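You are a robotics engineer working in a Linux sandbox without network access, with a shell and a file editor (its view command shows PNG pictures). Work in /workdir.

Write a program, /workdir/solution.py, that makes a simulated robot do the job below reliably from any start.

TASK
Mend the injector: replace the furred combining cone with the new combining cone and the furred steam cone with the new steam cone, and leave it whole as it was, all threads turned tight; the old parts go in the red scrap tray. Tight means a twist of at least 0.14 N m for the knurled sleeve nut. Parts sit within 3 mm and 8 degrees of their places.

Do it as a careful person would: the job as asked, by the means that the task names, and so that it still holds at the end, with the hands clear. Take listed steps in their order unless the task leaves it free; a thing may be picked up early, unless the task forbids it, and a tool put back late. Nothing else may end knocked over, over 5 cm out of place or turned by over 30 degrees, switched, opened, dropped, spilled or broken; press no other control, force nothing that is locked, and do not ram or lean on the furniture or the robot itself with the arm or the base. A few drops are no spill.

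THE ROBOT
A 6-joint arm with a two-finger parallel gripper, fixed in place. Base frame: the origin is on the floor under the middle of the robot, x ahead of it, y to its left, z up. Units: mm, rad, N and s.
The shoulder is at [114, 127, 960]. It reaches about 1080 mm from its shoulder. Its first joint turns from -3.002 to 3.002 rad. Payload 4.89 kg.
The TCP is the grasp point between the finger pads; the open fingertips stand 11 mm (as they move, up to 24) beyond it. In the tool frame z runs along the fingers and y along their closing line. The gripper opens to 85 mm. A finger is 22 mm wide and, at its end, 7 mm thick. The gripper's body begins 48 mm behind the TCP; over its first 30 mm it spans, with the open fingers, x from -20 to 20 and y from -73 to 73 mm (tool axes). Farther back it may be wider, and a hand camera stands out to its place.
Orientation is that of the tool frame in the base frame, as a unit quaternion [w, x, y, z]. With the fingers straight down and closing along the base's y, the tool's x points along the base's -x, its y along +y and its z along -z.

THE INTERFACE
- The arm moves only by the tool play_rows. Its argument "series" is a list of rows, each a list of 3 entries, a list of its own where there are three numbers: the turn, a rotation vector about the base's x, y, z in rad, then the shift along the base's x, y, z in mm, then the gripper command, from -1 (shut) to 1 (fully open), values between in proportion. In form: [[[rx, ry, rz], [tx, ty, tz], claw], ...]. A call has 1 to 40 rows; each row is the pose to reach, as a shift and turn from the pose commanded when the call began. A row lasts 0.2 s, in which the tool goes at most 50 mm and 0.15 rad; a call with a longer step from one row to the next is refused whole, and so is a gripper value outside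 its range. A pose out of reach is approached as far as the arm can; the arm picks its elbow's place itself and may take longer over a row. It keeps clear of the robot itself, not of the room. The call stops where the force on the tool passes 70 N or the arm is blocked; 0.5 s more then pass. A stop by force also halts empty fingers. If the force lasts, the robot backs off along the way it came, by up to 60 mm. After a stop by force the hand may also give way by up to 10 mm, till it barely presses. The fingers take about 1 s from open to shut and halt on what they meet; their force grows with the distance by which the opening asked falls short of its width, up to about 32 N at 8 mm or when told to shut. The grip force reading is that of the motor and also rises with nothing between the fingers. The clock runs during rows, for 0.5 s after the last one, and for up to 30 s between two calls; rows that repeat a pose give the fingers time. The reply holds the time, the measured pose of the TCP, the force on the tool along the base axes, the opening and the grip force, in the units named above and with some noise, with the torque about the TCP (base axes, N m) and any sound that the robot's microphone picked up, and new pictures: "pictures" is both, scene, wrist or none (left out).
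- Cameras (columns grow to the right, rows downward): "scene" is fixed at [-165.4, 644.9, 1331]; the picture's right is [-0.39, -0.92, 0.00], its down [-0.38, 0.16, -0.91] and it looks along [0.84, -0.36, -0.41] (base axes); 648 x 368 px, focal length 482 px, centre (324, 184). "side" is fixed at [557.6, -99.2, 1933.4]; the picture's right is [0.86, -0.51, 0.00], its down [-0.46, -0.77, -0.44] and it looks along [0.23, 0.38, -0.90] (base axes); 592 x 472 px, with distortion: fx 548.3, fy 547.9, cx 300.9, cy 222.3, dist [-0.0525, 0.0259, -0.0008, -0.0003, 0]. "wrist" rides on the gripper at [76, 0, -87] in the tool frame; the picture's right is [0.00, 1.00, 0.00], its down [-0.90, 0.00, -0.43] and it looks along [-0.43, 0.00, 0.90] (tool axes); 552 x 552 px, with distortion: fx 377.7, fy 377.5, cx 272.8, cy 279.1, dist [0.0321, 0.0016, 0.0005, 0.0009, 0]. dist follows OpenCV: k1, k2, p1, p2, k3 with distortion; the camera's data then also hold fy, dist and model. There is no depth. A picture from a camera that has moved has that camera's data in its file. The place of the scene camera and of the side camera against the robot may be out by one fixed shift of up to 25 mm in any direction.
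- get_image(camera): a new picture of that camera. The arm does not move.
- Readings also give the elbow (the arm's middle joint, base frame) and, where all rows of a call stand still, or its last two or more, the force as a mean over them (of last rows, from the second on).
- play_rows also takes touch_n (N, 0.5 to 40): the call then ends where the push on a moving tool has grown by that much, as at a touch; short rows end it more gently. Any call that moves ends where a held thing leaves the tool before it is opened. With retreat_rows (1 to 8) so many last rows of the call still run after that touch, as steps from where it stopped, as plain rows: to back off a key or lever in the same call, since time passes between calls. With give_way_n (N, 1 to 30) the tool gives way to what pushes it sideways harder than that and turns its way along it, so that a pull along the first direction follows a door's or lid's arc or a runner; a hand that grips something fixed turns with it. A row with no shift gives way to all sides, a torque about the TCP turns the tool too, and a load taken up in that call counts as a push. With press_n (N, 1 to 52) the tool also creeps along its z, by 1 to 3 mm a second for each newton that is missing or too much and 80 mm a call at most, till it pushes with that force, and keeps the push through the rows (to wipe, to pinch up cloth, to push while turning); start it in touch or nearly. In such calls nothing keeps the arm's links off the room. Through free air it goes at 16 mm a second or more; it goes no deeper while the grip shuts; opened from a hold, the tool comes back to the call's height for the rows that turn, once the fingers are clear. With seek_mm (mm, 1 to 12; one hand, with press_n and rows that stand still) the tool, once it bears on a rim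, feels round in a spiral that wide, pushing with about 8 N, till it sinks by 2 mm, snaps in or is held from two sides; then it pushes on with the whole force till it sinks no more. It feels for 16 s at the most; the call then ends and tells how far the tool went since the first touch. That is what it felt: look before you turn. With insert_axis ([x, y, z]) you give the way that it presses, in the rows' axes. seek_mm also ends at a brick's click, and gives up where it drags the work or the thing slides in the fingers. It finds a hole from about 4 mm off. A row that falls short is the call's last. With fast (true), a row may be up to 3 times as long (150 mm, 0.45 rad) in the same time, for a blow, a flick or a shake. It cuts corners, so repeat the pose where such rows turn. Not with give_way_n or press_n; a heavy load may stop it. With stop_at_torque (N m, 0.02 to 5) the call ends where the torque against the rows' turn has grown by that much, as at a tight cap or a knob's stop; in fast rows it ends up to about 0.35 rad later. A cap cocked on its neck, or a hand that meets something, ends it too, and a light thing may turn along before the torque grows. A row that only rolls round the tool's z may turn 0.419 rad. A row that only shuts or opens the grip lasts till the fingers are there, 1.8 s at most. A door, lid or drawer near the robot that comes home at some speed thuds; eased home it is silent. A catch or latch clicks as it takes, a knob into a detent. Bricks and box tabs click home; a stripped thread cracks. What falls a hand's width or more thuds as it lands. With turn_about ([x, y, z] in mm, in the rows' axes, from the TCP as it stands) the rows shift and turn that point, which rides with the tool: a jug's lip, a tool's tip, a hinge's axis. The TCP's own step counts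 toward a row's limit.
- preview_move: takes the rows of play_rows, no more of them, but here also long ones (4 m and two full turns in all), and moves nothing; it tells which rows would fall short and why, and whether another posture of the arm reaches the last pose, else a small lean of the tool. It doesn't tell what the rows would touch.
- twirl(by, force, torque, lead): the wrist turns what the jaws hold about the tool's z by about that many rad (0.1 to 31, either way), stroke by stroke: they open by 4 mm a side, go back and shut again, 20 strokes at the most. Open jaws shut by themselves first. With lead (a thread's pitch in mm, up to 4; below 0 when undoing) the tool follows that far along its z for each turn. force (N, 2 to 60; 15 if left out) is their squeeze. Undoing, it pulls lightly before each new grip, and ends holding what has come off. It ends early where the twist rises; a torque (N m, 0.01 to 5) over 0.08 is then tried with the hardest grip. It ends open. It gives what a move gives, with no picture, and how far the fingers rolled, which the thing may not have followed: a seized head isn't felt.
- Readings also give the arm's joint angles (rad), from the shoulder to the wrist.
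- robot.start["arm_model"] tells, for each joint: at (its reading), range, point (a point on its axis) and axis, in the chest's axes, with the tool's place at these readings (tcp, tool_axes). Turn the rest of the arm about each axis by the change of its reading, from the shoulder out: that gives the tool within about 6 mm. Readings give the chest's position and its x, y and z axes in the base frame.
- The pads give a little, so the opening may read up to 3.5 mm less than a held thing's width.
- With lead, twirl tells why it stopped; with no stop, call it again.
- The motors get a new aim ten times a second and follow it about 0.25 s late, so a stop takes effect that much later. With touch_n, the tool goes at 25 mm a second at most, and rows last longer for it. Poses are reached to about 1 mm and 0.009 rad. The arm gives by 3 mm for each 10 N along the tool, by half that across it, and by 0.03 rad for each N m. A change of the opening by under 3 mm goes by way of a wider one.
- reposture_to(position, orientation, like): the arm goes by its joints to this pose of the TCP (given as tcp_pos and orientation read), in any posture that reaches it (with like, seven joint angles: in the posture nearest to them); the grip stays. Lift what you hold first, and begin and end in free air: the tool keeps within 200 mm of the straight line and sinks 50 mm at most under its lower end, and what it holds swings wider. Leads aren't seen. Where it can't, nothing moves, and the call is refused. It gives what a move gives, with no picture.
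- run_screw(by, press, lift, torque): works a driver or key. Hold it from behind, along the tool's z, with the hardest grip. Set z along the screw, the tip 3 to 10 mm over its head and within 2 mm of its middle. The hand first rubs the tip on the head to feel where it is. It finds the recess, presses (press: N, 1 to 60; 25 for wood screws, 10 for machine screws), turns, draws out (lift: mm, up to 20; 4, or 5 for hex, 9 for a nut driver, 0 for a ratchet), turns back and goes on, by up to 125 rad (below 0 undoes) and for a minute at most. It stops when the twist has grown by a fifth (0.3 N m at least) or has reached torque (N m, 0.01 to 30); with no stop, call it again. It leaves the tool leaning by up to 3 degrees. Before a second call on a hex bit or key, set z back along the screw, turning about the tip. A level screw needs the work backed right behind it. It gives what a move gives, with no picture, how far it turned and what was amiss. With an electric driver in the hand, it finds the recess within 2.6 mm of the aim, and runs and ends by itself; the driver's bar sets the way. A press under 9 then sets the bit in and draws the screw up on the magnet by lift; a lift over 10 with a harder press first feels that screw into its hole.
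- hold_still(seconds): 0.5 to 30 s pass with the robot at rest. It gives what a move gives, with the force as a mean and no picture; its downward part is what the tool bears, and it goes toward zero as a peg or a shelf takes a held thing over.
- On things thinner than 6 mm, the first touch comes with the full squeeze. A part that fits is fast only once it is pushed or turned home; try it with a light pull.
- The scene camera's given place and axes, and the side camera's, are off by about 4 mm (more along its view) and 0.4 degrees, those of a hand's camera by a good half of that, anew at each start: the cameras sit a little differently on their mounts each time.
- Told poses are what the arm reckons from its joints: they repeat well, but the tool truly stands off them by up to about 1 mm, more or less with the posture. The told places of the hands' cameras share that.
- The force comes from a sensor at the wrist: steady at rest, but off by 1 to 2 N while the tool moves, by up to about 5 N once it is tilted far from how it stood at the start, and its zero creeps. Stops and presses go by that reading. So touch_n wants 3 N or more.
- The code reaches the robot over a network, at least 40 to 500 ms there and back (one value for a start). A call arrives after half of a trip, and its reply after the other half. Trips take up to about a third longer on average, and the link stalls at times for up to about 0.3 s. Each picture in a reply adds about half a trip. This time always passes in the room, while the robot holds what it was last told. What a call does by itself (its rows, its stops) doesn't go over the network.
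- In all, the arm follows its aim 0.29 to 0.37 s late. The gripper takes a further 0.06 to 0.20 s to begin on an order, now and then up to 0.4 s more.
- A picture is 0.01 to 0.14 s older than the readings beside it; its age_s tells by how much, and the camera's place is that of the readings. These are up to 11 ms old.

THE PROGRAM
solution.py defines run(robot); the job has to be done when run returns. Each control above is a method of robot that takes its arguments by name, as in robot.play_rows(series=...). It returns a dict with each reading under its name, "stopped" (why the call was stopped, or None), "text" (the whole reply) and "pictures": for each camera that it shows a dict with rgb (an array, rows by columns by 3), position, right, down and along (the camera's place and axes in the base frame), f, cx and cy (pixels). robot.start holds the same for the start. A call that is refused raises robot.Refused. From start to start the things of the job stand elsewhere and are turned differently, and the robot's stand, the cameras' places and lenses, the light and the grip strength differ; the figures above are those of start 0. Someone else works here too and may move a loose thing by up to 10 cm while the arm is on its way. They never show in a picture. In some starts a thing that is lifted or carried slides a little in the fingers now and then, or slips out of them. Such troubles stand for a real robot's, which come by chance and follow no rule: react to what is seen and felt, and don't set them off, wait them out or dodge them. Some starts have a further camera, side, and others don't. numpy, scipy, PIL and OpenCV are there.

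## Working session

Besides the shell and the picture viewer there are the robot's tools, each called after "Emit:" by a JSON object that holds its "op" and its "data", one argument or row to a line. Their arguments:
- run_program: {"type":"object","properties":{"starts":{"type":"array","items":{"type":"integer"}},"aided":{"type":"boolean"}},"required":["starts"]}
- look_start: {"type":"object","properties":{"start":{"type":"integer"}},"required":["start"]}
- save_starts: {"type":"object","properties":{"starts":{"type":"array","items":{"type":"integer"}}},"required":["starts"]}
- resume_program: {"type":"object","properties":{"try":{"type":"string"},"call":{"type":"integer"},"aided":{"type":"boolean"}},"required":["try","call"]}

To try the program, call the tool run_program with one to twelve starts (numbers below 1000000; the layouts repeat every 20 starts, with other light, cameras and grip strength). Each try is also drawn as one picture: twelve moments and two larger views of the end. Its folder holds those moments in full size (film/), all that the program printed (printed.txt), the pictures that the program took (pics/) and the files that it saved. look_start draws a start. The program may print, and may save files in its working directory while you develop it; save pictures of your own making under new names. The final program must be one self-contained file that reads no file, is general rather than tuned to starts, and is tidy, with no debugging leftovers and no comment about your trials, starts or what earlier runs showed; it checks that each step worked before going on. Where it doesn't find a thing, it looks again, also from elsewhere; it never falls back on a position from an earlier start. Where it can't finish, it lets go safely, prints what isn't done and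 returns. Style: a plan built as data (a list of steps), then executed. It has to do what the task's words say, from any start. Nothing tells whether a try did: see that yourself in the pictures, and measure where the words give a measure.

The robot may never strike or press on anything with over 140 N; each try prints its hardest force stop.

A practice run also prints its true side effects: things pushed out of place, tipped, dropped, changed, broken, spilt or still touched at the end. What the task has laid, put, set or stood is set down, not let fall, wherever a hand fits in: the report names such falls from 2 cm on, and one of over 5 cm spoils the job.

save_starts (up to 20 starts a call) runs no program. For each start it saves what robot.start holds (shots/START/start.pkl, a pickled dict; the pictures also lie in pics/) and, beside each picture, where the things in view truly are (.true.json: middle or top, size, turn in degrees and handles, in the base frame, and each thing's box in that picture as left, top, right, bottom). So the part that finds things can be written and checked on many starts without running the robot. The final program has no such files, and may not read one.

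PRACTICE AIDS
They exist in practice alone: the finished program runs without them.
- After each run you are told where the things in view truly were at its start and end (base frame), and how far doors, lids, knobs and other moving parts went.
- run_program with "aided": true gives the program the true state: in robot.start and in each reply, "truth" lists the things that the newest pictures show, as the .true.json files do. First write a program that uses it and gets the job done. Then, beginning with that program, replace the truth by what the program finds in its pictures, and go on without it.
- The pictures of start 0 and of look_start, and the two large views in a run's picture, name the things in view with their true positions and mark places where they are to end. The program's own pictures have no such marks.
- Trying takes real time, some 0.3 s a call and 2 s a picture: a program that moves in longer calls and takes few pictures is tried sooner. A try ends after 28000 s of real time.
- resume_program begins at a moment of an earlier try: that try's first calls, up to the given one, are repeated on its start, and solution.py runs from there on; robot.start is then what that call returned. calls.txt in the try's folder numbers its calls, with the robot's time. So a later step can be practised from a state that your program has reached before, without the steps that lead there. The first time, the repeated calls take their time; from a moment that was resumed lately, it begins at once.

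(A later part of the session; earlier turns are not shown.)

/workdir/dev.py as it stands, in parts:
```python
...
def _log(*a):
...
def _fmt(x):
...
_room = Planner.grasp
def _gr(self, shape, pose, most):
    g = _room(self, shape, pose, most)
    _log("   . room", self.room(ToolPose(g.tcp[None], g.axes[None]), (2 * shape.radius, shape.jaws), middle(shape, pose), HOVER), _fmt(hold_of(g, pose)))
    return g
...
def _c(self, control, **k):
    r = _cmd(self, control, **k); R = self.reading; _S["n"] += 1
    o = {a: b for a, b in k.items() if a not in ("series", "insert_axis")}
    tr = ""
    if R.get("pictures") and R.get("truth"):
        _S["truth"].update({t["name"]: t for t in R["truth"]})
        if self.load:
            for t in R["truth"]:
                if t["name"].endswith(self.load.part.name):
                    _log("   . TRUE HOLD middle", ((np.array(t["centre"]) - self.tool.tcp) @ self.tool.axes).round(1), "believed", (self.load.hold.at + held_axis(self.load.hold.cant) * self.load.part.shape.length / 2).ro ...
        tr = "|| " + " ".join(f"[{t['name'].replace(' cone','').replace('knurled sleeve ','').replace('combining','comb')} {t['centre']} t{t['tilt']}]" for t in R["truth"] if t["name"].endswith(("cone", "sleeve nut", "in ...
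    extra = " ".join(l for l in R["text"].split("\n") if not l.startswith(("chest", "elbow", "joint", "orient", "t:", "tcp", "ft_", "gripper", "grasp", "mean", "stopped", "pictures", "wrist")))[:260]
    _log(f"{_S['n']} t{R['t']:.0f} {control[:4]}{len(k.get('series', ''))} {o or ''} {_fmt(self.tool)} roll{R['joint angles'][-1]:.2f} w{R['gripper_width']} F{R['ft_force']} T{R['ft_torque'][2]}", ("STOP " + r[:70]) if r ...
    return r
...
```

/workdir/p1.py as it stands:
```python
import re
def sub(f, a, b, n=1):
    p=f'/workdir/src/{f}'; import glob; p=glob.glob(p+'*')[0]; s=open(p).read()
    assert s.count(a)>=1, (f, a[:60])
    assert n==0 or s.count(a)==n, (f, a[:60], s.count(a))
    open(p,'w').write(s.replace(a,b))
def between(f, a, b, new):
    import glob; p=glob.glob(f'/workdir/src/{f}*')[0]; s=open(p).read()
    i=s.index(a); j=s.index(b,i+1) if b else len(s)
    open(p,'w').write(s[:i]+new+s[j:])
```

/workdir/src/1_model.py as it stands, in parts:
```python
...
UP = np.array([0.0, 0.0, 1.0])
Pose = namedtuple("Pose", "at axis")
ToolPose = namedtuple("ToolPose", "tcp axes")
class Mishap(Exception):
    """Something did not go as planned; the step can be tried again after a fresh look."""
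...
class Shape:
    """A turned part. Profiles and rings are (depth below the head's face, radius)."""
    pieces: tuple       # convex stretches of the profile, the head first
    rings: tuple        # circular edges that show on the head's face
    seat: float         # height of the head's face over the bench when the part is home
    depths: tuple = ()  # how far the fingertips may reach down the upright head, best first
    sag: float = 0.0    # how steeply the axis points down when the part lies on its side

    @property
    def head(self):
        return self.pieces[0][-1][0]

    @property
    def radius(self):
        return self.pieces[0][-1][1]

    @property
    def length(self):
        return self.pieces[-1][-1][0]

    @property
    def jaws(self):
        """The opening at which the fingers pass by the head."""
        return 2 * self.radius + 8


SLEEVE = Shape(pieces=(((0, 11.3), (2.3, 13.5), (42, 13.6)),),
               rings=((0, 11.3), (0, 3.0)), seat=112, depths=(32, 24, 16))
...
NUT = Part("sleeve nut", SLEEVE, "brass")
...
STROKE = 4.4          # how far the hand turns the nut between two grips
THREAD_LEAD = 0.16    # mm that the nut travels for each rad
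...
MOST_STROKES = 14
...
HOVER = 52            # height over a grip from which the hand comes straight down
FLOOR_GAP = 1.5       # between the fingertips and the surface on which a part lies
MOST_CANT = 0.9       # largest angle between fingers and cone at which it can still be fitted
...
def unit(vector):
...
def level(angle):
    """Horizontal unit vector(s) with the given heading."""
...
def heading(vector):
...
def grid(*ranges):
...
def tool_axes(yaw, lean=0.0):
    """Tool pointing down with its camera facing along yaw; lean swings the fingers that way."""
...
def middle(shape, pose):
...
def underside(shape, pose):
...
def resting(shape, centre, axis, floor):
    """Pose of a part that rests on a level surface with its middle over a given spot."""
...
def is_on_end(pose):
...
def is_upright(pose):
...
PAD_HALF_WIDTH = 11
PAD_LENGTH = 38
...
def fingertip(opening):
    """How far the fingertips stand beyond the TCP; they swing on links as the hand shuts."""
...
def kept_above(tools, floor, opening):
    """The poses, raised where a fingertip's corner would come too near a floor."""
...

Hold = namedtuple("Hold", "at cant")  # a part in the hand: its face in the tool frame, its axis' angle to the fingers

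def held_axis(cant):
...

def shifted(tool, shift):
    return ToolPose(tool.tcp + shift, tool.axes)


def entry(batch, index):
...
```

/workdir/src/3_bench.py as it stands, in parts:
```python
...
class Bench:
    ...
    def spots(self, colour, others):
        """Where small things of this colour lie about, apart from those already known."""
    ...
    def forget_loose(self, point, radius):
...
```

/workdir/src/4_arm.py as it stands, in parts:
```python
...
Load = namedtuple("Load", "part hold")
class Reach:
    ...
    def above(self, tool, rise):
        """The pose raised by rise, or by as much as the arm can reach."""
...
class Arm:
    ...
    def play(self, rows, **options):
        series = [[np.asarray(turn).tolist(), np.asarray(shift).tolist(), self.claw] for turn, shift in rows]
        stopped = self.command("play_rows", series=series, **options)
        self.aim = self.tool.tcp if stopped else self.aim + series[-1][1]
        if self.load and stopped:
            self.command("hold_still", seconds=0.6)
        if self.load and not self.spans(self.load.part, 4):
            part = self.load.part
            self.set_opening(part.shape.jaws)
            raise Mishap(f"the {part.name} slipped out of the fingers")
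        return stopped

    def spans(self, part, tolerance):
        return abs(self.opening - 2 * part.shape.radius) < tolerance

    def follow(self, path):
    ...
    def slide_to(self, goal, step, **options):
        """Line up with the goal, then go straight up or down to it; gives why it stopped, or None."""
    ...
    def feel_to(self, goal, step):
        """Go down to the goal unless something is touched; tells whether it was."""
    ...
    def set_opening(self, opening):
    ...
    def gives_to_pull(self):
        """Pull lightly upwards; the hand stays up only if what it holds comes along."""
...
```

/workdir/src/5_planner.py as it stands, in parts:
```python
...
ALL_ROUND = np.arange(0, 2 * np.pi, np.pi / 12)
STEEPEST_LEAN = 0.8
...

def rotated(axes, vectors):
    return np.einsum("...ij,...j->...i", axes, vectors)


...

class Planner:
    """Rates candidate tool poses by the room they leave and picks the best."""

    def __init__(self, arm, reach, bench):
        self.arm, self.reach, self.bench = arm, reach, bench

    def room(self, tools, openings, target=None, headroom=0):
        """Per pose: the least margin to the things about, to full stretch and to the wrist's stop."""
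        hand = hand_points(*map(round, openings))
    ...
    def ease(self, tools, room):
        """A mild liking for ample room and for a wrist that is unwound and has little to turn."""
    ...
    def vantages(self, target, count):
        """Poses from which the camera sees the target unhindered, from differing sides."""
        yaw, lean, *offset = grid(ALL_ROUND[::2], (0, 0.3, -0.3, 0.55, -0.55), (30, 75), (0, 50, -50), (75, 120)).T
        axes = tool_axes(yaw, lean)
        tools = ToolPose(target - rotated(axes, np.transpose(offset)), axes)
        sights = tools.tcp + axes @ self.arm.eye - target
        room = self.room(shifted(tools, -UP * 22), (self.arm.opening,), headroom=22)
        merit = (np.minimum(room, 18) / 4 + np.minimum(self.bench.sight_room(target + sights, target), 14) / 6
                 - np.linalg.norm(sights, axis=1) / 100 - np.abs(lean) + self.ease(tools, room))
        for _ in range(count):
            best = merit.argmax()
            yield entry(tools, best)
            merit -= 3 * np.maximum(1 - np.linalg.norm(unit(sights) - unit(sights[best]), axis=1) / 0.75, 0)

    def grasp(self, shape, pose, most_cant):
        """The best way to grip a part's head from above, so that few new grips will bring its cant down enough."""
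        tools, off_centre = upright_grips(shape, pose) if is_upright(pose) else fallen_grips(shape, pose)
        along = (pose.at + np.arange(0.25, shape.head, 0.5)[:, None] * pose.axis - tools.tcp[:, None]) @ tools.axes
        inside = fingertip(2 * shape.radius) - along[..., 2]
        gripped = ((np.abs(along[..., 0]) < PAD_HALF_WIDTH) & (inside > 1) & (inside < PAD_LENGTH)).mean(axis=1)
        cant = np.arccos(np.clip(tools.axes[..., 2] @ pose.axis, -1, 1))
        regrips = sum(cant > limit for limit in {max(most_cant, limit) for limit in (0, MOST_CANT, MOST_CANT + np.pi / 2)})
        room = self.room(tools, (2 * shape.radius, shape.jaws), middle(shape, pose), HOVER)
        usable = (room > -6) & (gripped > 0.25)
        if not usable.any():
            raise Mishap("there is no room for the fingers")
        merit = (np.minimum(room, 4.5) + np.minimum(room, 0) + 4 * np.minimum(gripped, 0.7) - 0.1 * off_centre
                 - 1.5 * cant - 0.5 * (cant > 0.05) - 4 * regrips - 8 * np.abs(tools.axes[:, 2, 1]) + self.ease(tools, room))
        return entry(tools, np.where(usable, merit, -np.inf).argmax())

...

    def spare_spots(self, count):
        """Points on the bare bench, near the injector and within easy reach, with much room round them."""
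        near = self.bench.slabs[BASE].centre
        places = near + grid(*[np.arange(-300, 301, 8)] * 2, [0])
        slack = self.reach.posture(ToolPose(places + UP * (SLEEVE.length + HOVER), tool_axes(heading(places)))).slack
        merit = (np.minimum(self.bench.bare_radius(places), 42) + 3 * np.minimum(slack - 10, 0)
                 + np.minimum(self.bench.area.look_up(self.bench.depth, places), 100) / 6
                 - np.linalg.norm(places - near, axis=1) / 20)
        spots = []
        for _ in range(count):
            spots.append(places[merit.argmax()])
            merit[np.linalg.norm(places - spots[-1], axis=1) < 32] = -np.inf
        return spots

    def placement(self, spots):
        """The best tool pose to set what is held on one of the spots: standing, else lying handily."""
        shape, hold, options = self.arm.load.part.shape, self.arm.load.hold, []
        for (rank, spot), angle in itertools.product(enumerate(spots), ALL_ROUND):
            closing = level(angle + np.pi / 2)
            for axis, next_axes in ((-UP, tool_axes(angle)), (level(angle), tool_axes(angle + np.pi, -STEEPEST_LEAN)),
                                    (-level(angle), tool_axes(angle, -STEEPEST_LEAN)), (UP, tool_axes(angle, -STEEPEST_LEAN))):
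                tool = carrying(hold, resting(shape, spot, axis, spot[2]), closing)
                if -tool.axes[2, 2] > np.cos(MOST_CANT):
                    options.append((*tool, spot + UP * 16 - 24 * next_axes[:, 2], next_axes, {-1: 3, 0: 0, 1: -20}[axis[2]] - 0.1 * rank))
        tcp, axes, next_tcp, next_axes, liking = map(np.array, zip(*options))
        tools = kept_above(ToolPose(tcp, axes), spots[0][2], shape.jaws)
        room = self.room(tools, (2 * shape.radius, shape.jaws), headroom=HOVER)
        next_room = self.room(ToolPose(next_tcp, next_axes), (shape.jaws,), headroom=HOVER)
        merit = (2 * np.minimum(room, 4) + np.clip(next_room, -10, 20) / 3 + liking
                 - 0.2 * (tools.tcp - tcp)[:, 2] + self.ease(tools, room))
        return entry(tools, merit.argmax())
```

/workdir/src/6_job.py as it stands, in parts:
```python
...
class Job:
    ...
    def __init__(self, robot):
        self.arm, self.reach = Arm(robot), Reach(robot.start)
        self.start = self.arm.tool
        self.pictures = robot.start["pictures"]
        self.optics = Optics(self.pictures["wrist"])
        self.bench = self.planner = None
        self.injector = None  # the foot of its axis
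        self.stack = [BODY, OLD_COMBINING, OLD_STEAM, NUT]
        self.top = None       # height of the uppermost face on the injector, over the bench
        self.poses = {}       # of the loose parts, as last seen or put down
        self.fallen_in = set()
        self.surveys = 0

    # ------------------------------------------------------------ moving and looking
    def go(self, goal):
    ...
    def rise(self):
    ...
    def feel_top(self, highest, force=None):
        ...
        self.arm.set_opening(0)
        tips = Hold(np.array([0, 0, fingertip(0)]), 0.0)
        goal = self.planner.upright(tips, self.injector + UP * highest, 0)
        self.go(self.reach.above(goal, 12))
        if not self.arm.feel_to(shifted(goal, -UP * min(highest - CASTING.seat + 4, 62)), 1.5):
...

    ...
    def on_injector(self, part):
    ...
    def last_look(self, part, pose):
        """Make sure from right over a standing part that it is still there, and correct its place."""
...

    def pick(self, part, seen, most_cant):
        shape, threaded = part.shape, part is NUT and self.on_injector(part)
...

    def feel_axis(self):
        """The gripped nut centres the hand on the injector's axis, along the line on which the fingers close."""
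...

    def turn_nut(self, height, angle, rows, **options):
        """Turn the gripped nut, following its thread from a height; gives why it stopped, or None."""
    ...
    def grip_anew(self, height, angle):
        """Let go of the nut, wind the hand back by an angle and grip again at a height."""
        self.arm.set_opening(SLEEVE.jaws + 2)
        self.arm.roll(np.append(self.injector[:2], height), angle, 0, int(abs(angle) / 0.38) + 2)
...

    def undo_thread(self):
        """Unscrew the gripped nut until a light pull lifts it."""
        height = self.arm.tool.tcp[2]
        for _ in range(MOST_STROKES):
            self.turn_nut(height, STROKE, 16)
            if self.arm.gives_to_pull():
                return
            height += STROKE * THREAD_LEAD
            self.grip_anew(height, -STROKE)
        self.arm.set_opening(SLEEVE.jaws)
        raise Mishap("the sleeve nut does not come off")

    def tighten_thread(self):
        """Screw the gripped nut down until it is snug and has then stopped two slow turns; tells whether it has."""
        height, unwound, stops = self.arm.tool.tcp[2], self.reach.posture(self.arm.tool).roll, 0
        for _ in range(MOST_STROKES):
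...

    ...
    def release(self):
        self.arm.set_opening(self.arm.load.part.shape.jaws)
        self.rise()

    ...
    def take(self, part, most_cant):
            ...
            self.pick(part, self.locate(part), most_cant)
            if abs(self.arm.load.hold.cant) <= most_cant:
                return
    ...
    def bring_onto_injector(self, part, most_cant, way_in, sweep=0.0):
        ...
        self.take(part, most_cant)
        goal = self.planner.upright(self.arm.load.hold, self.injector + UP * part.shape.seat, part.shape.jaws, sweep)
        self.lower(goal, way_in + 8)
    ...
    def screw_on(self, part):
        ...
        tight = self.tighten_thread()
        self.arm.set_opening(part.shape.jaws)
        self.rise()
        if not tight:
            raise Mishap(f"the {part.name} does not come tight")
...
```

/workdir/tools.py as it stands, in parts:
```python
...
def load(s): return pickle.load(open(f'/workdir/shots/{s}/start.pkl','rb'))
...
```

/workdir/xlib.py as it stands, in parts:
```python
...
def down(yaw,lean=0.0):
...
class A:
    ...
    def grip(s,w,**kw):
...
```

```bash
cd /workdir && ./lg 020_start32 78 121 ft "injector body" | cut -c1-220 | grep -v "PIC <\[.* 120[3-6]\.\|play[0-9]* <\[.* 120[3-6]\."
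```

```text
78 t158 play3 <[548.7 623.9 967.1] yaw-213 tilt0> roll-1.83 w28.0 F[0.1, 3.6, -5.8] T-0.03
79 t159 play1 <[548.7 623.9 967.1] yaw-213 tilt0> roll-1.83 w28.0 F[-0.3, 3.3, -0.2] T-0.03
80 t160 play1 <[548.9 622.8 967.4] yaw-213 tilt0> roll-1.83 w37.2 F[-0.7, 0.0, -0.2] T-0.01
81 t164 play13 <[549.3 622.8 967.2] yaw-105 tilt0> roll2.57 w37.2 F[-1.0, 0.3, -0.1] T-0.01
82 t165 play1 <[549.1 622.8 967.3] yaw-105 tilt0> roll2.57 w27.2 F[-1.5, 0.6, 0.8] T-0.01
83 t169 play16 <[548.9 623.3 967.9] yaw-213 tilt0> roll-1.83 w27.2 F[-0.8, 2.9, -0.4] T0.0
84 t170 play3 <[549. 623.5 970.5] yaw-213 tilt0> roll-1.83 w27.2 F[-0.6, 3.0, -3.0] T-0.02
85 t173 play8 <[549.5 622.9 1023.8] yaw-213 tilt0> roll-1.83 w0.0 F[-0.7, 0.3, -0.8] T-0.03 STOP row 8: the held thing left the tool; the commanded pose is
86 t174 hold0 {'seconds': 0.6} <[549.5 622.9 1023.8] yaw-213 tilt0> roll-1.83 w0.0 F[-0.8, 0.3, -0.5] T-0.03
87 t176 play1 <[549.5 622.9 1023.8] yaw-213 tilt0> roll-1.83 w34.8 F[-0.7, -0.2, -0.4] T-0.03
PRINT unscrew the sleeve nut and stand it aside: the sleeve nut slipped out of the fingers
== regroup ()
88 t178 play8 <[549.3 622.7 1075.7] yaw-213 tilt0> roll-1.83 w34.8 F[-0.3, 0.1, -0.4] T-0.02
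== survey ([549.07 623.19 860.09], 860.089)
89 t180 play1 <[549.3 622.8 1075.6] yaw-213 tilt0> roll-1.83 w0.0 F[-0.3, 0.1, 0.0] T-0.01
 . bench 860.0887922570478 {'scrap tray': ([438.8, 755.1], 150), 'injector base': ([548.9, 624.4], 95), 'cone board': ([685.5, 500.3], 151)} [[396.0, 930.0, 896.0], [570.0, 454.0, 888.0], [521.0, 510.0, 882.0]] mount [1.
 . upright (Hold([0. 0. 24.23],0.0deg), [549.07 623.19 1012.09], 0) -> <[549.1 623.2 1036.3] yaw45 tilt0>
100 t200 play11 <[549.7 623.5 1048.3] yaw45 tilt0> roll-0.05 w0.0 F[-0.6, 0.3, -0.4] T-0.02
101 t207 play39 T4 <[548.8 623.7 1000.3] yaw45 tilt0> roll-0.05 w0.0 F[-0.3, 0.1, 0.4] T0.02 STOP row 29: touch
102 t209 play8 <[548.8 623.7 1051.7] yaw45 tilt0> roll-0.05 w0.0 F[-0.3, -0.2, -0.8] T-0.02
 . feel_top (152) -> 976.065
== pick (sleeve nut, ([549.07 623.19 976.07], [-0. -0. -1.]), 3.142)
 . upright (Hold([0. 0. -8.08],0.0deg), [549.07 623.19 976.07], 35.200, 4.400) -> <[549.1 623.2 968. ] yaw-90 tilt0>
103 t211 play1 <[548.8 623.7 1051.7] yaw45 tilt0> roll-0.05 w34.8 F[-0.1, -0.1, -0.7] T-0.02
104 t216 play21 <[549.2 622.9 1020.6] yaw-90 tilt0> roll2.30 w34.8 F[-0.5, 0.0, 0.3] T0.0
105 t217 play1 PIC <[549.2 622.9 1020.6] yaw-90 tilt0> roll2.30 w34.8 F[-0.6, 0.1, 0.3] T0.01 [injector body [549, 624, 899] t0]
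 . spot_rings (v105, shape42, [549.07 623.19 976.07], 6) -> ([549.07 623.59 976.07], 0.383)
 . last_look (sleeve nut, ([549.07 623.19 976.07], [-0. -0. -1.])) -> ([549.07 623.59 976.07], [-0. -0. -1.])
106 t221 play14 T4 <[549.2 623.5 972. ] yaw-90 tilt1> roll2.31 w34.8 F[-0.4, -0.1, 0.0] T0.02
107 t222 play4 T4 <[549.2 623.4 967.7] yaw-90 tilt0> roll2.30 w34.8 F[-0.5, 0.1, 0.1] T0.0
108 t224 play1 <[549.3 623.4 967.7] yaw-90 tilt0> roll2.30 w27.2 F[-0.2, 0.1, 0.3] T0.0
109 t228 play16 <[550.2 623. 967.9] yaw-198 tilt0> roll-2.09 w27.6 F[0.8, 0.0, -0.5] T-0.15
110 t229 play3 <[550.1 623. 971.6] yaw-198 tilt0> roll-2.09 w27.6 F[-0.2, 0.1, -1.5] T0.01
111 t231 play8 <[549.5 623. 1023.7] yaw-198 tilt0> roll-2.09 w27.6 F[-0.3, 0.0, -1.9] T-0.02
 . placement (([640.89 644.4 860.09], [664.89 620.4 860.09], [696.89 604.4 860.09], [464.89 628.4 860.09], [720.89 580.4 860.09], [432.89 644.4 860.09], [560.89 724.4 860.09])) -> <[664.7 620.5 893.7] yaw-210 tilt0>
== set_down (<[664.7 620.5 893.7] yaw-210 tilt0>)
 . FAULTS ['sleeve nut', 'new steam cone']
 . carry rows 30 top 1100.0
112 t238 play26 <[467.9 704.6 999.9] yaw4 tilt11> roll0.75 w27.6 F[-0.3, 0.0, -1.5] T-0.01
113 t240 play4 <[456.1 716.1 985.1] yaw-18 tilt12> roll1.15 w27.6 F[-0.5, -0.1, -1.7] T-0.01
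114 t241 play1 <[455.7 716. 986.1] yaw-18 tilt12> roll1.15 w34.8 F[-0.8, 0.1, -0.5] T-0.01 heard: thud
115 t242 play1 <[455.8 716. 986.1] yaw-18 tilt12> roll1.15 w0.0 F[-0.5, 0.1, -0.1] T0.0
PRINT INJECTED DROP sleeve nut scrap tray [456. 716. 986.]
116 t243 play1 <[455.8 716. 986.1] yaw-18 tilt12> roll1.15 w0.0 F[-0.4, 0.1, -0.4] T-0.01
117 t245 play1 <[455.8 716. 986.1] yaw-18 tilt12> roll1.15 w34.8 F[0.0, 0.1, -0.4] T-0.01
PRINT unscrew the sleeve nut and stand it aside: the sleeve nut slipped out of the fingers
== regroup ()
118 t247 play8 <[455.9 715.6 1037.5] yaw-18 tilt12> roll1.15 w34.8 F[-0.3, 0.0, -0.8] T-0.03
== survey ([549.21 623.33 860.09], 860.089)
119 t249 play1 <[455.9 715.6 1037.5] yaw-18 tilt12> roll1.15 w0.0 F[-0.5, -0.3, -0.8] T-0.03
```

```bash
cd /workdir && rm -rf src_020 && cp -r src src_020 && cp dev.py dev_020.py && cat > e1.py <<'E'
from p1 import *
sub('1_', '''    @property
    def jaws(self):
        """The opening at which the fingers pass by the head."""
        return 2 * self.radius + 8
''', '''    @property
    def width(self):
        return 2 * self.radius
''')
sub('1_', '''FLOOR_GAP = 1.5 ''', '''JAW_GAP = 8           # by how much the fingers open wider than what they pass
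FLOOR_GAP = 1.5 ''')
between('1_', 'Hold = namedtuple("Hold"', 'def shifted(', '''class Hold(namedtuple("Hold", "at axis width")):
    """A part in the hand: its pose in the tool frame and its width between the fingers."""

    @property
    def jaws(self):
        return self.width + JAW_GAP

    @property
    def cant(self):
        return np.arccos(np.clip(self.axis[2], -1, 1))


def straight_hold(width, depth):
    """The hold on a head in line with the fingers, whose tips reach that far down it."""
    return Hold(UP * (fingertip(width) - depth), UP, width)


def hold_of(tool, shape, pose):
    """The hold on a part, by its sides or by its ends, once the fingers have centred and squared it."""
    centre, axis = (middle(shape, pose) - tool.tcp) @ tool.axes, pose.axis @ tool.axes
    kept, width = ((0, 1, 0), shape.length) if abs(axis[1]) > 0.7 else ((1, 0, 1), shape.width)
    axis = unit(axis * kept)
    return Hold(centre * (1, 0, 1) - axis * shape.length / 2, axis, width)


def held_pose(tool, hold):
    return Pose(tool.tcp + tool.axes @ hold.at, tool.axes @ hold.axis)


def frame(first, second):
    return np.stack(np.broadcast_arrays(first, second, np.cross(first, second)), axis=-1)


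def carrying(hold, pose, across):
    """The tool pose(s) that bring a held part to a pose, with a side of the hand along a line across the part."""
    side = np.array([1.0, 0, 0] if hold.axis[1] else [0, 1.0, 0])
    axes = frame(pose.axis, across) @ frame(hold.axis, side).T
    return ToolPose(pose.at - axes @ hold.at, axes)


''')
# arm
sub('4_', '''        if self.load and not self.spans(self.load.part, 4):
            part = self.load.part
            self.set_opening(part.shape.jaws)
''', '''        if self.load and not self.spans(self.load.hold, 4):
            part, hold = self.load
            self.set_opening(hold.jaws)
''')
sub('4_', '''    def spans(self, part, tolerance):
        return abs(self.opening - 2 * part.shape.radius) < tolerance
''', '''    def spans(self, hold, tolerance):
        return abs(self.opening - hold.width) < tolerance
''')
# planner
between('5_', 'def rotated(', 'class Planner', '''Grips = namedtuple("Grips", "tools width drawback")


def fingers_at(points, axes, aside, width):
    """Tool poses whose fingertips' edge, shut to this width, runs through the points, aside of its middle."""
    return ToolPose(points - axes[..., 0] * aside[:, None] - axes[..., 2] * fingertip(width), axes)


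def upright_grips(shape, pose):
    """Ways to grip a standing part; the middle of the pads is best."""
    leans = (0, 0.17, -0.17, 0.35, -0.35, 0.55, -0.55)
    yaw, lean, depth, aside = grid(ALL_ROUND, leans, shape.depths, (0, 6, -6)).T
    tools = fingers_at(pose.at + depth[:, None] * pose.axis, tool_axes(yaw, lean), aside, shape.width)
    return Grips(tools, shape.width, np.abs(aside) / 10)


def side_grips(shape, pose):
    """Ways to grip the sides of a part that lies or stands on its face; near the face is best."""
    yaws, leans = heading(pose.axis) + np.array([0, np.pi]), STEEPEST_LEAN * np.linspace(-1, 1, 9)
    rolls = ALL_ROUND[:12] if is_on_end(pose) else (0, 0.2, -0.2, 0.4, -0.4)
    yaw, lean, roll, depth = grid(yaws, leans, rolls, shape.head * np.array([0.1, 0.35, 0.55, 0.75, 1, 1.3])).T
    axes = Rotation.from_rotvec(roll[:, None] * pose.axis).as_matrix() @ tool_axes(yaw, lean)
    points = pose.at + depth[:, None] * pose.axis - 9 * UP
    tools = fingers_at(points, axes, PAD_HALF_WIDTH * np.sign(lean.round(3)), shape.width)
    return Grips(kept_above(tools, underside(shape, pose), shape.width + JAW_GAP), shape.width, depth / 20)


def end_grips(shape, pose):
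    """Ways to grip a lying part by its two ends, for when it lies against a wall."""
    yaws = heading(pose.axis) + np.array([0.5, -0.5]) * np.pi
    yaw, lean, aside = grid(yaws, (0, 0.25, -0.25), (0, 4, -4, 7, -7)).T
    tools = fingers_at(middle(shape, pose) - UP * shape.radius, tool_axes(yaw, lean), aside, shape.length)
    return Grips(kept_above(tools, underside(shape, pose), shape.length), shape.length, 3 + np.abs(aside) / 10)


''')
sub('5_', '''        tools = ToolPose(target - rotated(axes, np.transpose(offset)), axes)
''', '''        tools = ToolPose(target - np.einsum("nij,jn->ni", axes, offset), axes)
''')
between('5_', '    def grasp(', '    def spare_spots(', '''    def rate(self, grips, shape, pose, most_cant):
        """Merit of each grip: room for the hand, pad on the head, and few new grips needed to get the cant down."""
        tools, width, drawback = grips
        head = pose.at + np.arange(0.25, shape.head, 0.5)[:, None] * pose.axis
        along = (head - tools.tcp[:, None]) @ tools.axes
        inside = fingertip(width) - along[..., 2]
        gripped = ((np.abs(along[..., 0]) < PAD_HALF_WIDTH) & (inside > 1) & (inside < PAD_LENGTH)).mean(axis=1)
        cant = np.arccos(np.clip(tools.axes[..., 2] @ pose.axis, -1, 1))
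        regrips = sum(cant > limit for limit in set(np.maximum(most_cant, (0, MOST_CANT, MOST_CANT + np.pi / 2))))
        room = self.room(tools, (width, width + JAW_GAP), middle(shape, pose), HOVER)
        merit = (np.minimum(room, 4.5) + np.minimum(room, 0) + 4 * np.minimum(gripped, 0.7) - drawback - 1.5 * cant
                 - 0.5 * (cant > 0.05) - 4 * regrips - 8 * np.abs(tools.axes[:, 2, 1]) + self.ease(tools, room))
        return np.where((room > -6) & (gripped > 0.25), merit, -np.inf)

    def grasp(self, shape, pose, most_cant, shunned):
        """The best way to grip a part from above, if possible not closing along the shunned direction."""
        kinds = [upright_grips] if is_upright(pose) else [side_grips] if is_on_end(pose) else [side_grips, end_grips]
        options = []
        for grips in (kind(shape, pose) for kind in kinds):
            merit = self.rate(grips, shape, pose, most_cant) - 12 * (np.abs(grips.tools.axes[..., 1] @ shunned) > 0.85)
            options.append((merit.max(), entry(grips.tools, merit.argmax())))
        merit, tool = max(options, key=lambda option: option[0])
        if merit == -np.inf:
            raise Mishap("there is no room for the fingers")
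        return tool

    def upright(self, hold, at, sweep=0.0):
        """The best pose that stands what is held at a place, with room to turn it by sweep."""
        yaw, turned = grid(ALL_ROUND, np.linspace(0, sweep, 9 if sweep else 1)).T
        tools = carrying(hold, Pose(at, -UP), level(yaw + turned))
        room = self.room(tools, (hold.jaws,), at, HOVER / 2)
        merit = (np.minimum(room, 6) + self.ease(tools, room)).reshape(len(ALL_ROUND), -1).min(axis=1)
        return entry(tools, np.flatnonzero(turned == 0)[merit.argmax()])

''')
between('5_', '    def placement(', None, '''    def placement(self, spots):
        """The best tool pose to set what is held on one of the spots: standing, else handy for the next grip."""
        shape, hold, options = self.arm.load.part.shape, self.arm.load.hold, []
        for (rank, spot), angle in itertools.product(enumerate(spots), ALL_ROUND):
            ways = ((-UP, 3, tool_axes(angle)),
                    (level(angle), 0, tool_axes(angle + np.pi, -STEEPEST_LEAN)),
                    (-level(angle), 0, tool_axes(angle, -STEEPEST_LEAN)),
                    (UP, -20, tool_axes(angle, -STEEPEST_LEAN)))
            for axis, liking, next_axes in ways:
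                tool = carrying(hold, resting(shape, spot, axis, spot[2]), level(angle + np.pi / 2))
                if -tool.axes[2, 2] > np.cos(MOST_CANT):
                    options.append((*tool, spot + UP * 16 - 24 * next_axes[:, 2], next_axes, liking - 0.1 * rank))
        tcp, axes, next_tcp, next_axes, liking = map(np.array, zip(*options))
        tools = kept_above(ToolPose(tcp, axes), spots[0][2], hold.jaws)
        room = self.room(tools, (hold.width, hold.jaws), headroom=HOVER)
        next_room = self.room(ToolPose(next_tcp, next_axes), (shape.width + JAW_GAP,), headroom=HOVER)
        merit = (2 * np.minimum(room, 4) + np.clip(next_room, -10, 20) / 3 + liking
                 - 0.2 * (tools.tcp - tcp)[:, 2] + self.ease(tools, room))
        return entry(tools, merit.argmax())
''')
# job
sub('6_', '''        self.fallen_in = set()
''', '''        self.fallen_in = set()
        self.balked = np.zeros(3)  # the line along which the fingers were to close, if the last grip failed
''')
sub('6_', '''        tips = Hold(np.array([0, 0, fingertip(0)]), 0.0)
        goal = self.planner.upright(tips, self.injector + UP * highest, 0)
''', '''        tips = straight_hold(0, 0)
        goal = self.planner.upright(tips, self.injector + UP * highest)
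''')
between('6_', '    def pick(', '    def feel_axis(', '''    def close_on(self, part, pose, grasp):
        """Come down round a part and shut the fingers; gives the hold."""
        self.balked = grasp.axes[:, 1]
        if self.arm.feel_to(shifted(grasp, UP * 4), 4) or self.arm.feel_to(grasp, 1.5):
            if self.arm.tool.tcp[2] > grasp.tcp[2] + 3:
                raise Mishap(f"the fingers met something on the way to the {part.name}")
            self.arm.slide_to(shifted(self.arm.tool, UP * 1.5), 1.5)
        hold = hold_of(self.arm.tool, part.shape, pose)
        self.arm.set_opening(0)
        if not self.arm.spans(hold, hold.width / 30 + 1.2):
            self.arm.set_opening(max(hold.jaws, self.arm.opening + 6))
            raise Mishap(f"the fingers did not close on the {part.name}")
        self.balked = np.zeros(3)
        return hold

    def pick(self, part, seen, most_cant):
        shape, threaded = part.shape, part is NUT and self.on_injector(part)
        self.poses.pop(part, None)
        if threaded:
            grasp = self.planner.upright(straight_hold(shape.width, shape.depths[0]), seen.at, STROKE)
        else:
            grasp = self.planner.grasp(shape, seen, most_cant, self.balked)
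        self.arm.set_opening(hold_of(grasp, shape, seen).jaws)
        self.go(self.reach.above(grasp, HOVER))
        pose = self.last_look(part, seen)
        hold = self.close_on(part, pose, shifted(grasp, pose.at - seen.at))
        if threaded:
            self.injector = self.injector + pose.at - seen.at
            self.undo_thread()
        self.arm.load = Load(part, hold)
        self.bench.forget_loose(middle(shape, pose), shape.length / 2)
        if part is self.stack[-1]:
            self.stack.pop()
        self.top = self.stack[-1].shape.seat
        self.rise()

''')
sub('6_', 'self.arm.set_opening(SLEEVE.jaws + 2)', 'self.arm.set_opening(SLEEVE.width + JAW_GAP + 2)')
between('6_', '    def undo_thread(', '    def tighten_thread(', '''    def undo_thread(self):
        """Unscrew the gripped nut until a light pull lifts it."""
        height = self.arm.tool.tcp[2]
        if self.top > SLEEVE.seat + 2 and self.arm.gives_to_pull():
            return
        for _ in range(MOST_STROKES):
            self.turn_nut(height, STROKE, 16)
            if self.arm.gives_to_pull():
                return
            height += STROKE * THREAD_LEAD
            self.grip_anew(height, -STROKE)
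        self.arm.set_opening(SLEEVE.width + JAW_GAP)
        raise Mishap("the sleeve nut does not come off")

''')
sub('6_', 'self.arm.set_opening(self.arm.load.part.shape.jaws)', 'self.arm.set_opening(self.arm.load.hold.jaws)')
sub('6_', 'if abs(self.arm.load.hold.cant) <= most_cant:', 'if self.arm.load.hold.cant <= most_cant:')
sub('6_', 'self.injector + UP * part.shape.seat, part.shape.jaws, sweep)', 'self.injector + UP * part.shape.seat, sweep)')
sub('6_', '''        self.arm.set_opening(part.shape.jaws)
        self.rise()
        if not tight''', '''        self.arm.set_opening(part.shape.width + JAW_GAP)
        self.rise()
        if not tight''')
E
python3 e1.py && grep -n "jaws\|Hold(\|held_axis\|rotated" src/*.py dev.py probe.py fault*.py t25.py t36.py | cut -c1-170; cat t25.py t36.py t20.py
```

```text
src/1_model.py:232:class Hold(namedtuple("Hold", "at axis width")):
src/1_model.py:236:    def jaws(self):
src/1_model.py:246:    return Hold(UP * (fingertip(width) - depth), UP, width)
src/1_model.py:254:    return Hold(centre * (1, 0, 1) - axis * shape.length / 2, axis, width)
src/4_arm.py:102:            self.set_opening(hold.jaws)
src/5_planner.py:136:        room = self.room(tools, (hold.jaws,), at, HOVER / 2)
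src/5_planner.py:167:        tools = kept_above(ToolPose(tcp, axes), spots[0][2], hold.jaws)
src/5_planner.py:168:        room = self.room(tools, (hold.width, hold.jaws), headroom=HOVER)
src/6_job.py:163:            self.arm.set_opening(max(hold.jaws, self.arm.opening + 6))
src/6_job.py:175:        self.arm.set_opening(hold_of(grasp, shape, seen).jaws)
src/6_job.py:240:        self.arm.set_opening(self.arm.load.hold.jaws)
dev.py:16:    if isinstance(x, Hold): return f"Hold({x.at.round(2)},{np.degrees(x.cant):.1f}deg)"
dev.py:55:    _log("   . room", self.room(ToolPose(g.tcp[None], g.axes[None]), (2 * shape.radius, shape.jaws), middle(shape, pose), HOVER), _fmt(hold_of(g, pose)))
dev.py:68:                    _log("   . TRUE HOLD middle", ((np.array(t["centre"]) - self.tool.tcp) @ self.tool.axes).round(1), "believed", (self.load.hold.at + held_axi
probe.py:5:    hold = Hold(np.array([0, 0, fingertip(27) - 30]), 0.0)
probe.py:6:    grasp = self.planner.upright(hold, face, SLEEVE.jaws, 1.0)
probe.py:7:    self.arm.set_opening(SLEEVE.jaws); self.go(self.reach.above(grasp, HOVER)); self.arm.slide_to(grasp, 4); self.arm.set_opening(0)
probe.py:14:    self.arm.set_opening(SLEEVE.jaws); self.rise()
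fault.py:18:                self.set_opening(load.part.shape.jaws); self.set_opening(0); self.load = load
fault2.py:22:        self.arm.set_opening(load.part.shape.jaws); self.arm.set_opening(0); self.arm.load = load
t36.py:18:        h=hold_of(g,pose); r=p.room(ToolPose(g.tcp[None],g.axes[None]),(2*part.shape.radius,part.shape.jaws),middle(part.shape,pose),HOVER)
from off import *
import re
def bench_of(run,which=1):
    ls=[l for l in open(f'runs/{run}/log.txt') if '. bench' in l]
    l=ls[which]; h=float(l.split()[2]); ns=eval(l.split('views')[1]); c=eval(re.search(r"'injector base': \((\[.*?\])",l)[1])
    op=None
    later=sorted(int(re.search(r'v(\d+)',f)[1]) for f in glob.glob(f'runs/{run}/v*.pkl'))
    op=L(run,[n for n in later if n>35][0]).optics
    return Bench([L(run,n,op) for n in ns],np.array(c+[h]),h,bench_of(run,1) if which>1 else None)
def planner_of(run,which=1):
    s=int(run.split('start')[1]); st=load(s%20); b=bench_of(run,which)
    w,x,y,z=st['orientation']; tool=ToolPose(np.array(st['tcp_pos']),Rotation.from_quat([x,y,z,w]).as_matrix())
    class A: pass
    a=A(); a.eye=(np.array(st['pictures']['wrist']['position'])-tool.tcp)@tool.axes; a.opening=20; a.load=None
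    f=b.slabs[BASE].centre; a.tool=ToolPose(f+UP*200,tool_axes(heading(f)))
    return Planner(a,Reach(st),b)
if __name__=='__main__':
  ims=[];lab=[]
  for s in (0,1,5,7,17,4):
    p=planner_of(f'015_start{s}'); b=p.bench
    im=draw_bench(b)
    pl=b.area.places(np.moveaxis(np.indices(b.spare.shape)[::-1],0,-1)); P=np.dstack([pl,np.full(pl.shape[:2],b.height+34+HOVER)])
    sl=p.reach.posture(ToolPose(P,tool_axes(heading(P)))).slack
    m=(sl>8).astype(np.uint8)[::-1].copy()
    cv2.drawContours(im,cv2.findContours(m,cv2.RETR_LIST,cv2.CHAIN_APPROX_SIMPLE)[0],-1,(255,0,0),1)
    ims.append(im[110:530,110:530]); lab.append(s)
  sheet(ims,3,'a',lab)
from off import *
from t25 import *
import sys
cases=pickle.load(open('cases2.pkl','rb'))
P={p.name:p for p in PARTS}; B={}
for k in map(int,sys.argv[1:]):
    run,ns,name,spot,t=cases[k]
    p=B[run]=B.get(run) or planner_of(run,1); b=p.bench
    vs=[L(run,n) for n in ns]; part=P[name]
    pose,ov=fit_part(vs,part,spot,b.floors(spot),b.fixtures)
    if part is NUT: pose=right_way_round(vs,pose)
    most={NUT:.06,OLD_STEAM:np.pi,OLD_COMBINING:np.pi}.get(part,MOST_CANT)
    print(k,name,pose.at,pose.axis)
    for i in range(4):
        t0=time.process_time()
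        try: g=p.grasp(part.shape,pose,most)
        except Mishap as m: print('   ',m); break
        h=hold_of(g,pose); r=p.room(ToolPose(g.tcp[None],g.axes[None]),(2*part.shape.radius,part.shape.jaws),middle(part.shape,pose),HOVER)
        print('   grasp',g.tcp,'z',g.axes[:,2],'roll %.2f'%g.axes[2,1],'hold',h.at,'cant %.2f'%h.cant,'room',r,'%.1fs'%(time.process_time()-t0))
        if abs(h.cant)<=most and part.colour=='brass': break
        p.arm.load=Load(part,h); t0=time.process_time(); goal=p.placement(p.spare_spots(24) if part.colour=='brass' else b.tray_spots()); pose=held_pose(goal,h)
        print('   put',pose.at,pose.axis,'fall %.1f'%(underside(part.shape,pose)-b.height),'%.1fs'%(time.process_time()-t0))
        if part.colour!='brass': break
        pose=resting(part.shape,middle(part.shape,pose),pose.axis,b.height)
from off import *
import re,os
cases=[]
for run in sorted(os.listdir('runs')):
    if not os.path.exists(f'runs/{run}/log.txt') or int(run[:3])<16: continue
    cur=None
    for l in open(f'runs/{run}/log.txt'):
        m=re.match(r'== inspect \(, ([a-z ]+), \[(.*?)\]',l)
        if m: cur=(m[1],np.array(m[2].split(),float)); continue
        m=re.search(r'fit_part \(\(v(\d+), v(\d+), v(\d+)\), ([a-z ]+),.*-> (.*)',l)
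        if m and cur and m[4]==cur[0]:
            ns=[int(m[i]) for i in (1,2,3)]
            if not os.path.exists(f'runs/{run}/v{ns[2]}.pkl'): continue
            tr=L(run,ns[2]).truth
            t=[t for k,t in tr.items() if k.endswith(cur[0])]
            t=t[0] if t else None
            cases.append((run,ns,cur[0],cur[1],t))
            d=np.linalg.norm(np.array(t['centre'])-cur[1]) if t else 999
            print(len(cases)-1,run,ns,cur[0],'d%.0f'%d,t and (t['centre'],t['tilt']),re.sub(' +',' ',m[5])[:90])
            cur=None
pickle.dump(cases,open('cases2.pkl','wb'))
print(cases[-1][-1])
```

```bash
cd /workdir && python3 - <<'E'
import re
s=open('dev.py').read()
s=s.replace('''def _gr(self, shape, pose, most):
    g = _room(self, shape, pose, most)
    _log("   . room", self.room(ToolPose(g.tcp[None], g.axes[None]), (2 * shape.radius, shape.jaws), middle(shape, pose), HOVER), _fmt(hold_of(g, pose)))''','''def _gr(self, shape, pose, most, shun):
    g = _room(self, shape, pose, most, shun); h = hold_of(g, shape, pose)
    _log("   . room", self.room(ToolPose(g.tcp[None], g.axes[None]), (h.width, h.jaws), middle(shape, pose), HOVER), _fmt(h))''')
s=s.replace('held_axis(self.load.hold.cant)','self.load.hold.axis').replace('{np.degrees(x.cant):.1f}deg)','{np.degrees(x.cant):.1f}deg,w{x.width})')
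open('dev.py','w').write(s)
s=open('probe.py').read()
s=s.replace('Hold(np.array([0, 0, fingertip(27) - 30]), 0.0)','straight_hold(27.2, 30)').replace('face, SLEEVE.jaws, 1.0','face, 1.0').replace('SLEEVE.jaws','hold.jaws')
open('probe.py','w').write(s)
for f in ('fault.py','fault2.py'):
    s=open(f).read().replace('load.part.shape.jaws','load.hold.jaws'); open(f,'w').write(s)
s=open('t36.py').read()
s=s.replace('p.grasp(part.shape,pose,most)','p.grasp(part.shape,pose,most,np.zeros(3))').replace('hold_of(g,pose)','hold_of(g,part.shape,pose)').replace('(2*part.shape.radius,part.shape.jaws)','(h.width,h.jaws)').replace("'cant %.2f'%h.cant","'cant %.2f'%h.cant,'w',h.width")
open('t36.py','w').write(s)
E
cat off.py | head -30; python3 t20.py | grep -v "t0)\|, 0) " | grep "^[0-9]* 0\(18\|20\)" | cut -c1-190
```

```text
from tools import *
import time
exec(''.join(open(f).read() for f in sorted(glob.glob('/workdir/src/[1-6]*.py'))))
def O(s): return Optics(load(s if s not in (25,31) else {25:5,31:11}[s])['pictures']['wrist'])
def V(run,n,mount):
    x=X(run,n);l=x['last'];q=l['orientation']
    return View(x['pic'],ToolPose(np.array(l['tcp_pos']),Rotation.from_quat(q[1:]+q[:1]).as_matrix()),l['gripper_width'],mount)
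np.set_printoptions(precision=2,suppress=True,linewidth=200)
def draw_bench(b,extra=()):
    num=sum(np.stack([v.flatten(np.exp(v.log[...,c])*v.free,b.area,b.height) for c in range(3)],-1) for v in b.views)
    den=sum(v.flatten(v.free,b.area,b.height) for v in b.views)
    im=np.clip(num/np.maximum(den,1e-3)[...,None],0,255).astype(np.uint8).copy()
    cols=[(255,128,128),(255,255,255),(0,255,255),(255,128,0),(255,255,0),(128,0,255),(255,0,255)]
    for k,c in enumerate(cols):
        cv2.drawContours(im,cv2.findContours((b.distances[...,k]<0).astype(np.uint8),cv2.RETR_LIST,cv2.CHAIN_APPROX_SIMPLE)[0],-1,c,1)
    cv2.drawContours(im,cv2.findContours((b.spare>35).astype(np.uint8),cv2.RETR_LIST,cv2.CHAIN_APPROX_SIMPLE)[0],-1,(0,160,0),1)
    for ps,c in ((b.sockets,(0,0,255)),(b.loose,(0,255,0))):
        for p in ps: cv2.circle(im,tuple(int(x) for x in b.area.cells(p.top)),int(p.radius/b.area.step),c,1)
    for p in extra: cv2.drawMarker(im,tuple(int(x) for x in b.area.cells(p)),(255,255,255),cv2.MARKER_CROSS,5)
    return im[::-1].copy()
def L(run,n,op=None):
    x=pickle.load(open(glob.glob(f'/workdir/runs/{run}/v{n}.pkl')[0],'rb'));x['pic']['rgb']=cv2.imdecode(x['pic']['rgb'],1)
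    if op is None:
        op=Optics.__new__(Optics);op.cast=x['cast'];op.mount=x['mount']
    v=View(x['pic'],ToolPose(*x['tool']),x['opening'],op);v.truth=x['truth'];v.n=n
    v.rgb=cv2.undistort(x['pic']['rgb'],v.lens,np.array(x['pic']['dist'],float));return v
192 018_start22 [221, 223, 225] sleeve nut d4 ([744.0, 453.0, 874.0], 90) (([740.1 432.7 873.66], [0.25 0.97 0. ]), 0.862) 
200 018_start24 [42, 44, 47] new steam cone d3 ([841.0, 329.0, 866.0], 90) (([846.96 319.62 866.16], [-0.55 0.83 0. ]), 0.869) 
202 018_start24 [161, 163, 165] new steam cone d0 ([841.0, 329.0, 866.0], 90) (([847.19 319.77 866.16], [-0.57 0.82 0. ]), 0.872) 
203 018_start24 [179, 181, 183] new steam cone d1 ([385.0, 749.0, 866.0], 90) (([396.25 746.37 866.16], [-0.96 0.26 0. ]), 0.889) 
204 018_start24 [196, 198, 200] new steam cone d1 ([624.0, 429.0, 866.0], 92) (([624.54 417.53 866.16], [-0.04 1. 0. ]), 0.881) 
213 018_start28 [118, 120, 123] furred steam cone d5 ([489.0, 697.0, 866.0], 92) (([500.83 697.34 866.27], [-0.99 -0.15 0. ]), 0.923) 
226 020_start32 [134, 136, 139] sleeve nut d2 ([407.0, 736.0, 878.0], 90) (([386.69 743.83 877.69], [ 0.92 -0.38 0. ]), 0.901) 
227 020_start32 [159, 161, 164] sleeve nut d5 ([407.0, 736.0, 878.0], 90) (([386.81 743.53 877.69], [ 0.92 -0.38 0. ]), 0.903) 
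228 020_start32 [184, 186, 188] sleeve nut d9 ([407.0, 736.0, 878.0], 90) (([386.85 743.89 877.69], [ 0.92 -0.38 0. ]), 0.905) 
229 020_start32 [208, 210, 213] sleeve nut d5 ([407.0, 736.0, 878.0], 90) (([386.55 743.55 877.69], [ 0.92 -0.38 0. ]), 0.906) 
230 020_start32 [233, 235, 237] sleeve nut d10 ([407.0, 736.0, 878.0], 90) (([386.52 744.23 877.69], [ 0.92 -0.38 0. ]), 0.904) 
231 020_start32 [257, 259, 261] sleeve nut d9 ([407.0, 736.0, 878.0], 90) (([387.02 743.88 877.69], [ 0.92 -0.38 0. ]), 0.903) 
232 020_start34 [36, 38, 40] new combining cone d178 ([754.0, 380.0, 867.0], 75) (([633.18 509.58 859.36], [0. 0. 1.]), 0.668) 
233 020_start34 [42, 44, 46] new combining cone d2 ([754.0, 380.0, 867.0], 75) (([767.03 378.88 869.95], [-0.95 0.16 -0.26]), 0.858) 
235 020_start34 [113, 115, 117] sleeve nut d1 ([479.0, 518.0, 874.0], 91) (([482.32 540.26 872.96], [-0.17 -0.99 0. ]), 0.884) 
236 020_start34 [166, 168, 170] new combining cone d1 ([754.0, 380.0, 867.0], 75) (([767.07 378.37 869.95], [-0.96 0.14 -0.26]), 0.848) 
237 020_start34 [201, 204, 206] new combining cone d4 ([324.0, 811.0, 867.0], 75) (([336.19 817.02 869.95], [-0.85 -0.46 -0.26]), 0.871) 
238 020_start34 [220, 222, 224] new combining cone d5 ([585.0, 697.0, 867.0], 90) (([595.04 686.75 866.86], [-0.72 0.69 0. ]), 0.897) 
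239 020_start34 [249, 251, 254] new combining cone d5 ([653.0, 626.0, 867.0], 75) (([662.45 615.07 869.95], [-0.64 0.72 -0.26]), 0.891) 
241 020_start34 [309, 311, 313] sleeve nut d2 ([689.0, 536.0, 874.0], 90) (([689.45 513.97 872.96], [-0.01 1. 0. ]), 0.856) 
245 020_start35 [122, 124, 126] furred steam cone d0 ([716.0, 374.0, 866.0], 92) (([721.45 364.18 865.97], [-0.44 0.9 0. ]), 0.899) 
246 020_start35 [146, 148, 150] furred steam cone d1 ([716.0, 374.0, 866.0], 92) (([721.01 364.51 865.97], [-0.42 0.91 0. ]), 0.904) 
247 020_start35 [173, 175, 177] furred steam cone d1 ([719.0, 375.0, 866.0], 92) (([724.63 366.14 865.97], [-0.47 0.88 0. ]), 0.860) 
248 020_start35 [200, 202, 204] furred steam cone d1 ([717.0, 433.0, 866.0], 90) (([720.66 422.73 865.97], [-0.31 0.95 0. ]), 0.897) 
250 020_start35 [276, 278, 281] new combining cone d3 ([691.0, 627.0, 868.0], 90) (([679.81 636.02 867.47], [ 0.71 -0.71 0. ]), 0.878) 
255 020_start36 [109, 111, 113] sleeve nut d939 ([645.0, 524.0, 14.0], 90) (([431.48 828.18 901.47], [ 0. 0. -1.]), 0.427) 
256 020_start36 [143, 145, 148] sleeve nut d942 ([645.0, 524.0, 14.0], 90) (([429.14 822.71 901.47], [ 0. 0. -1.]), 0.418) 
257 020_start36 [164, 166, 168] sleeve nut d939 ([645.0, 524.0, 14.0], 90) (([432.1 828.34 901.47], [ 0. 0. -1.]), 0.429) 
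258 020_start36 [198, 200, 203] sleeve nut d937 ([645.0, 524.0, 14.0], 90) (([430.24 822.56 901.47], [ 0. 0. -1.]), 0.418) 
259 020_start36 [219, 221, 223] sleeve nut d940 ([645.0, 524.0, 14.0], 90) (([430.74 828.88 901.47], [ 0. 0. -1.]), 0.423) 
261 020_start37 [43, 45, 48] new steam cone d1 ([759.0, 441.0, 866.0], 92) (([753.73 449.55 866.29], [ 0.6 -0.8 0. ]), 0.888) 
262 020_start37 [125, 127, 130] furred steam cone d5 ([527.0, 624.0, 870.0], 90) (([531.56 633.12 870.29], [-0.32 -0.95 0. ]), 0.802) 
265 020_start37 [232, 234, 236] new steam cone d1 ([759.0, 441.0, 866.0], 92) (([754.05 449.85 866.29], [ 0.59 -0.8 0. ]), 0.892) 
266 020_start37 [250, 252, 254] new steam cone d2 ([621.0, 430.0, 866.0], 92) (([609.67 431.27 866.29], [1. 0. 0.]), 0.839) 
270 020_start38 [123, 125, 127] furred steam cone d2 ([637.0, 514.0, 876.0], 90) (([648.36 512.73 875.67], [-0.99 0.15 0. ]), 0.922) 
278 020_start39 [156, 158, 160] furred steam cone d2 ([538.0, 650.0, 866.0], 90) (([541.47 639.94 865.68], [-0.31 0.95 0. ]), 0.937) 
286 020_start40 [164, 166, 168] new combining cone d3 ([722.0, 571.0, 868.0], 89) (([708.74 566.97 867.04], [0.95 0.31 0. ]), 0.915) 
287 020_start40 [182, 184, 186] new combining cone d2 ([549.0, 570.0, 868.0], 90) (([535.71 566.09 867.04], [0.96 0.26 0. ]), 0.911) 
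289 020_start40 [246, 248, 250] new steam cone d2 ([740.0, 435.0, 866.0], 92) (([732.9 426.27 865.54], [0.69 0.72 0. ]), 0.898) 
290 020_start40 [273, 275, 277] new steam cone d2 ([740.0, 435.0, 866.0], 92) (([732.97 426.33 865.54], [0.69 0.72 0. ]), 0.920) 
291 020_start40 [300, 302, 305] new steam cone d3 ([740.0, 435.0, 866.0], 92) (([733. 426.7 865.54], [0.71 0.71 0. ]), 0.905) 
292 020_start40 [328, 330, 332] new steam cone d2 ([740.0, 435.0, 866.0], 92) (([732.95 426.17 865.54], [0.69 0.72 0. ]), 0.918) 
293 020_start40 [355, 357, 359] new steam cone d2 ([740.0, 435.0, 866.0], 92) (([733.27 426.38 865.54], [0.69 0.72 0. ]), 0.903) 
294 020_start40 [382, 384, 386] new steam cone d5 ([740.0, 435.0, 866.0], 92) (([733.13 426.28 865.54], [0.69 0.72 0. ]), 0.882) 
295 020_start40 [409, 411, 413] new steam cone d3 ([740.0, 435.0, 866.0], 92) (([733.3 426.58 865.54], [0.69 0.72 0. ]), 0.907) 
```

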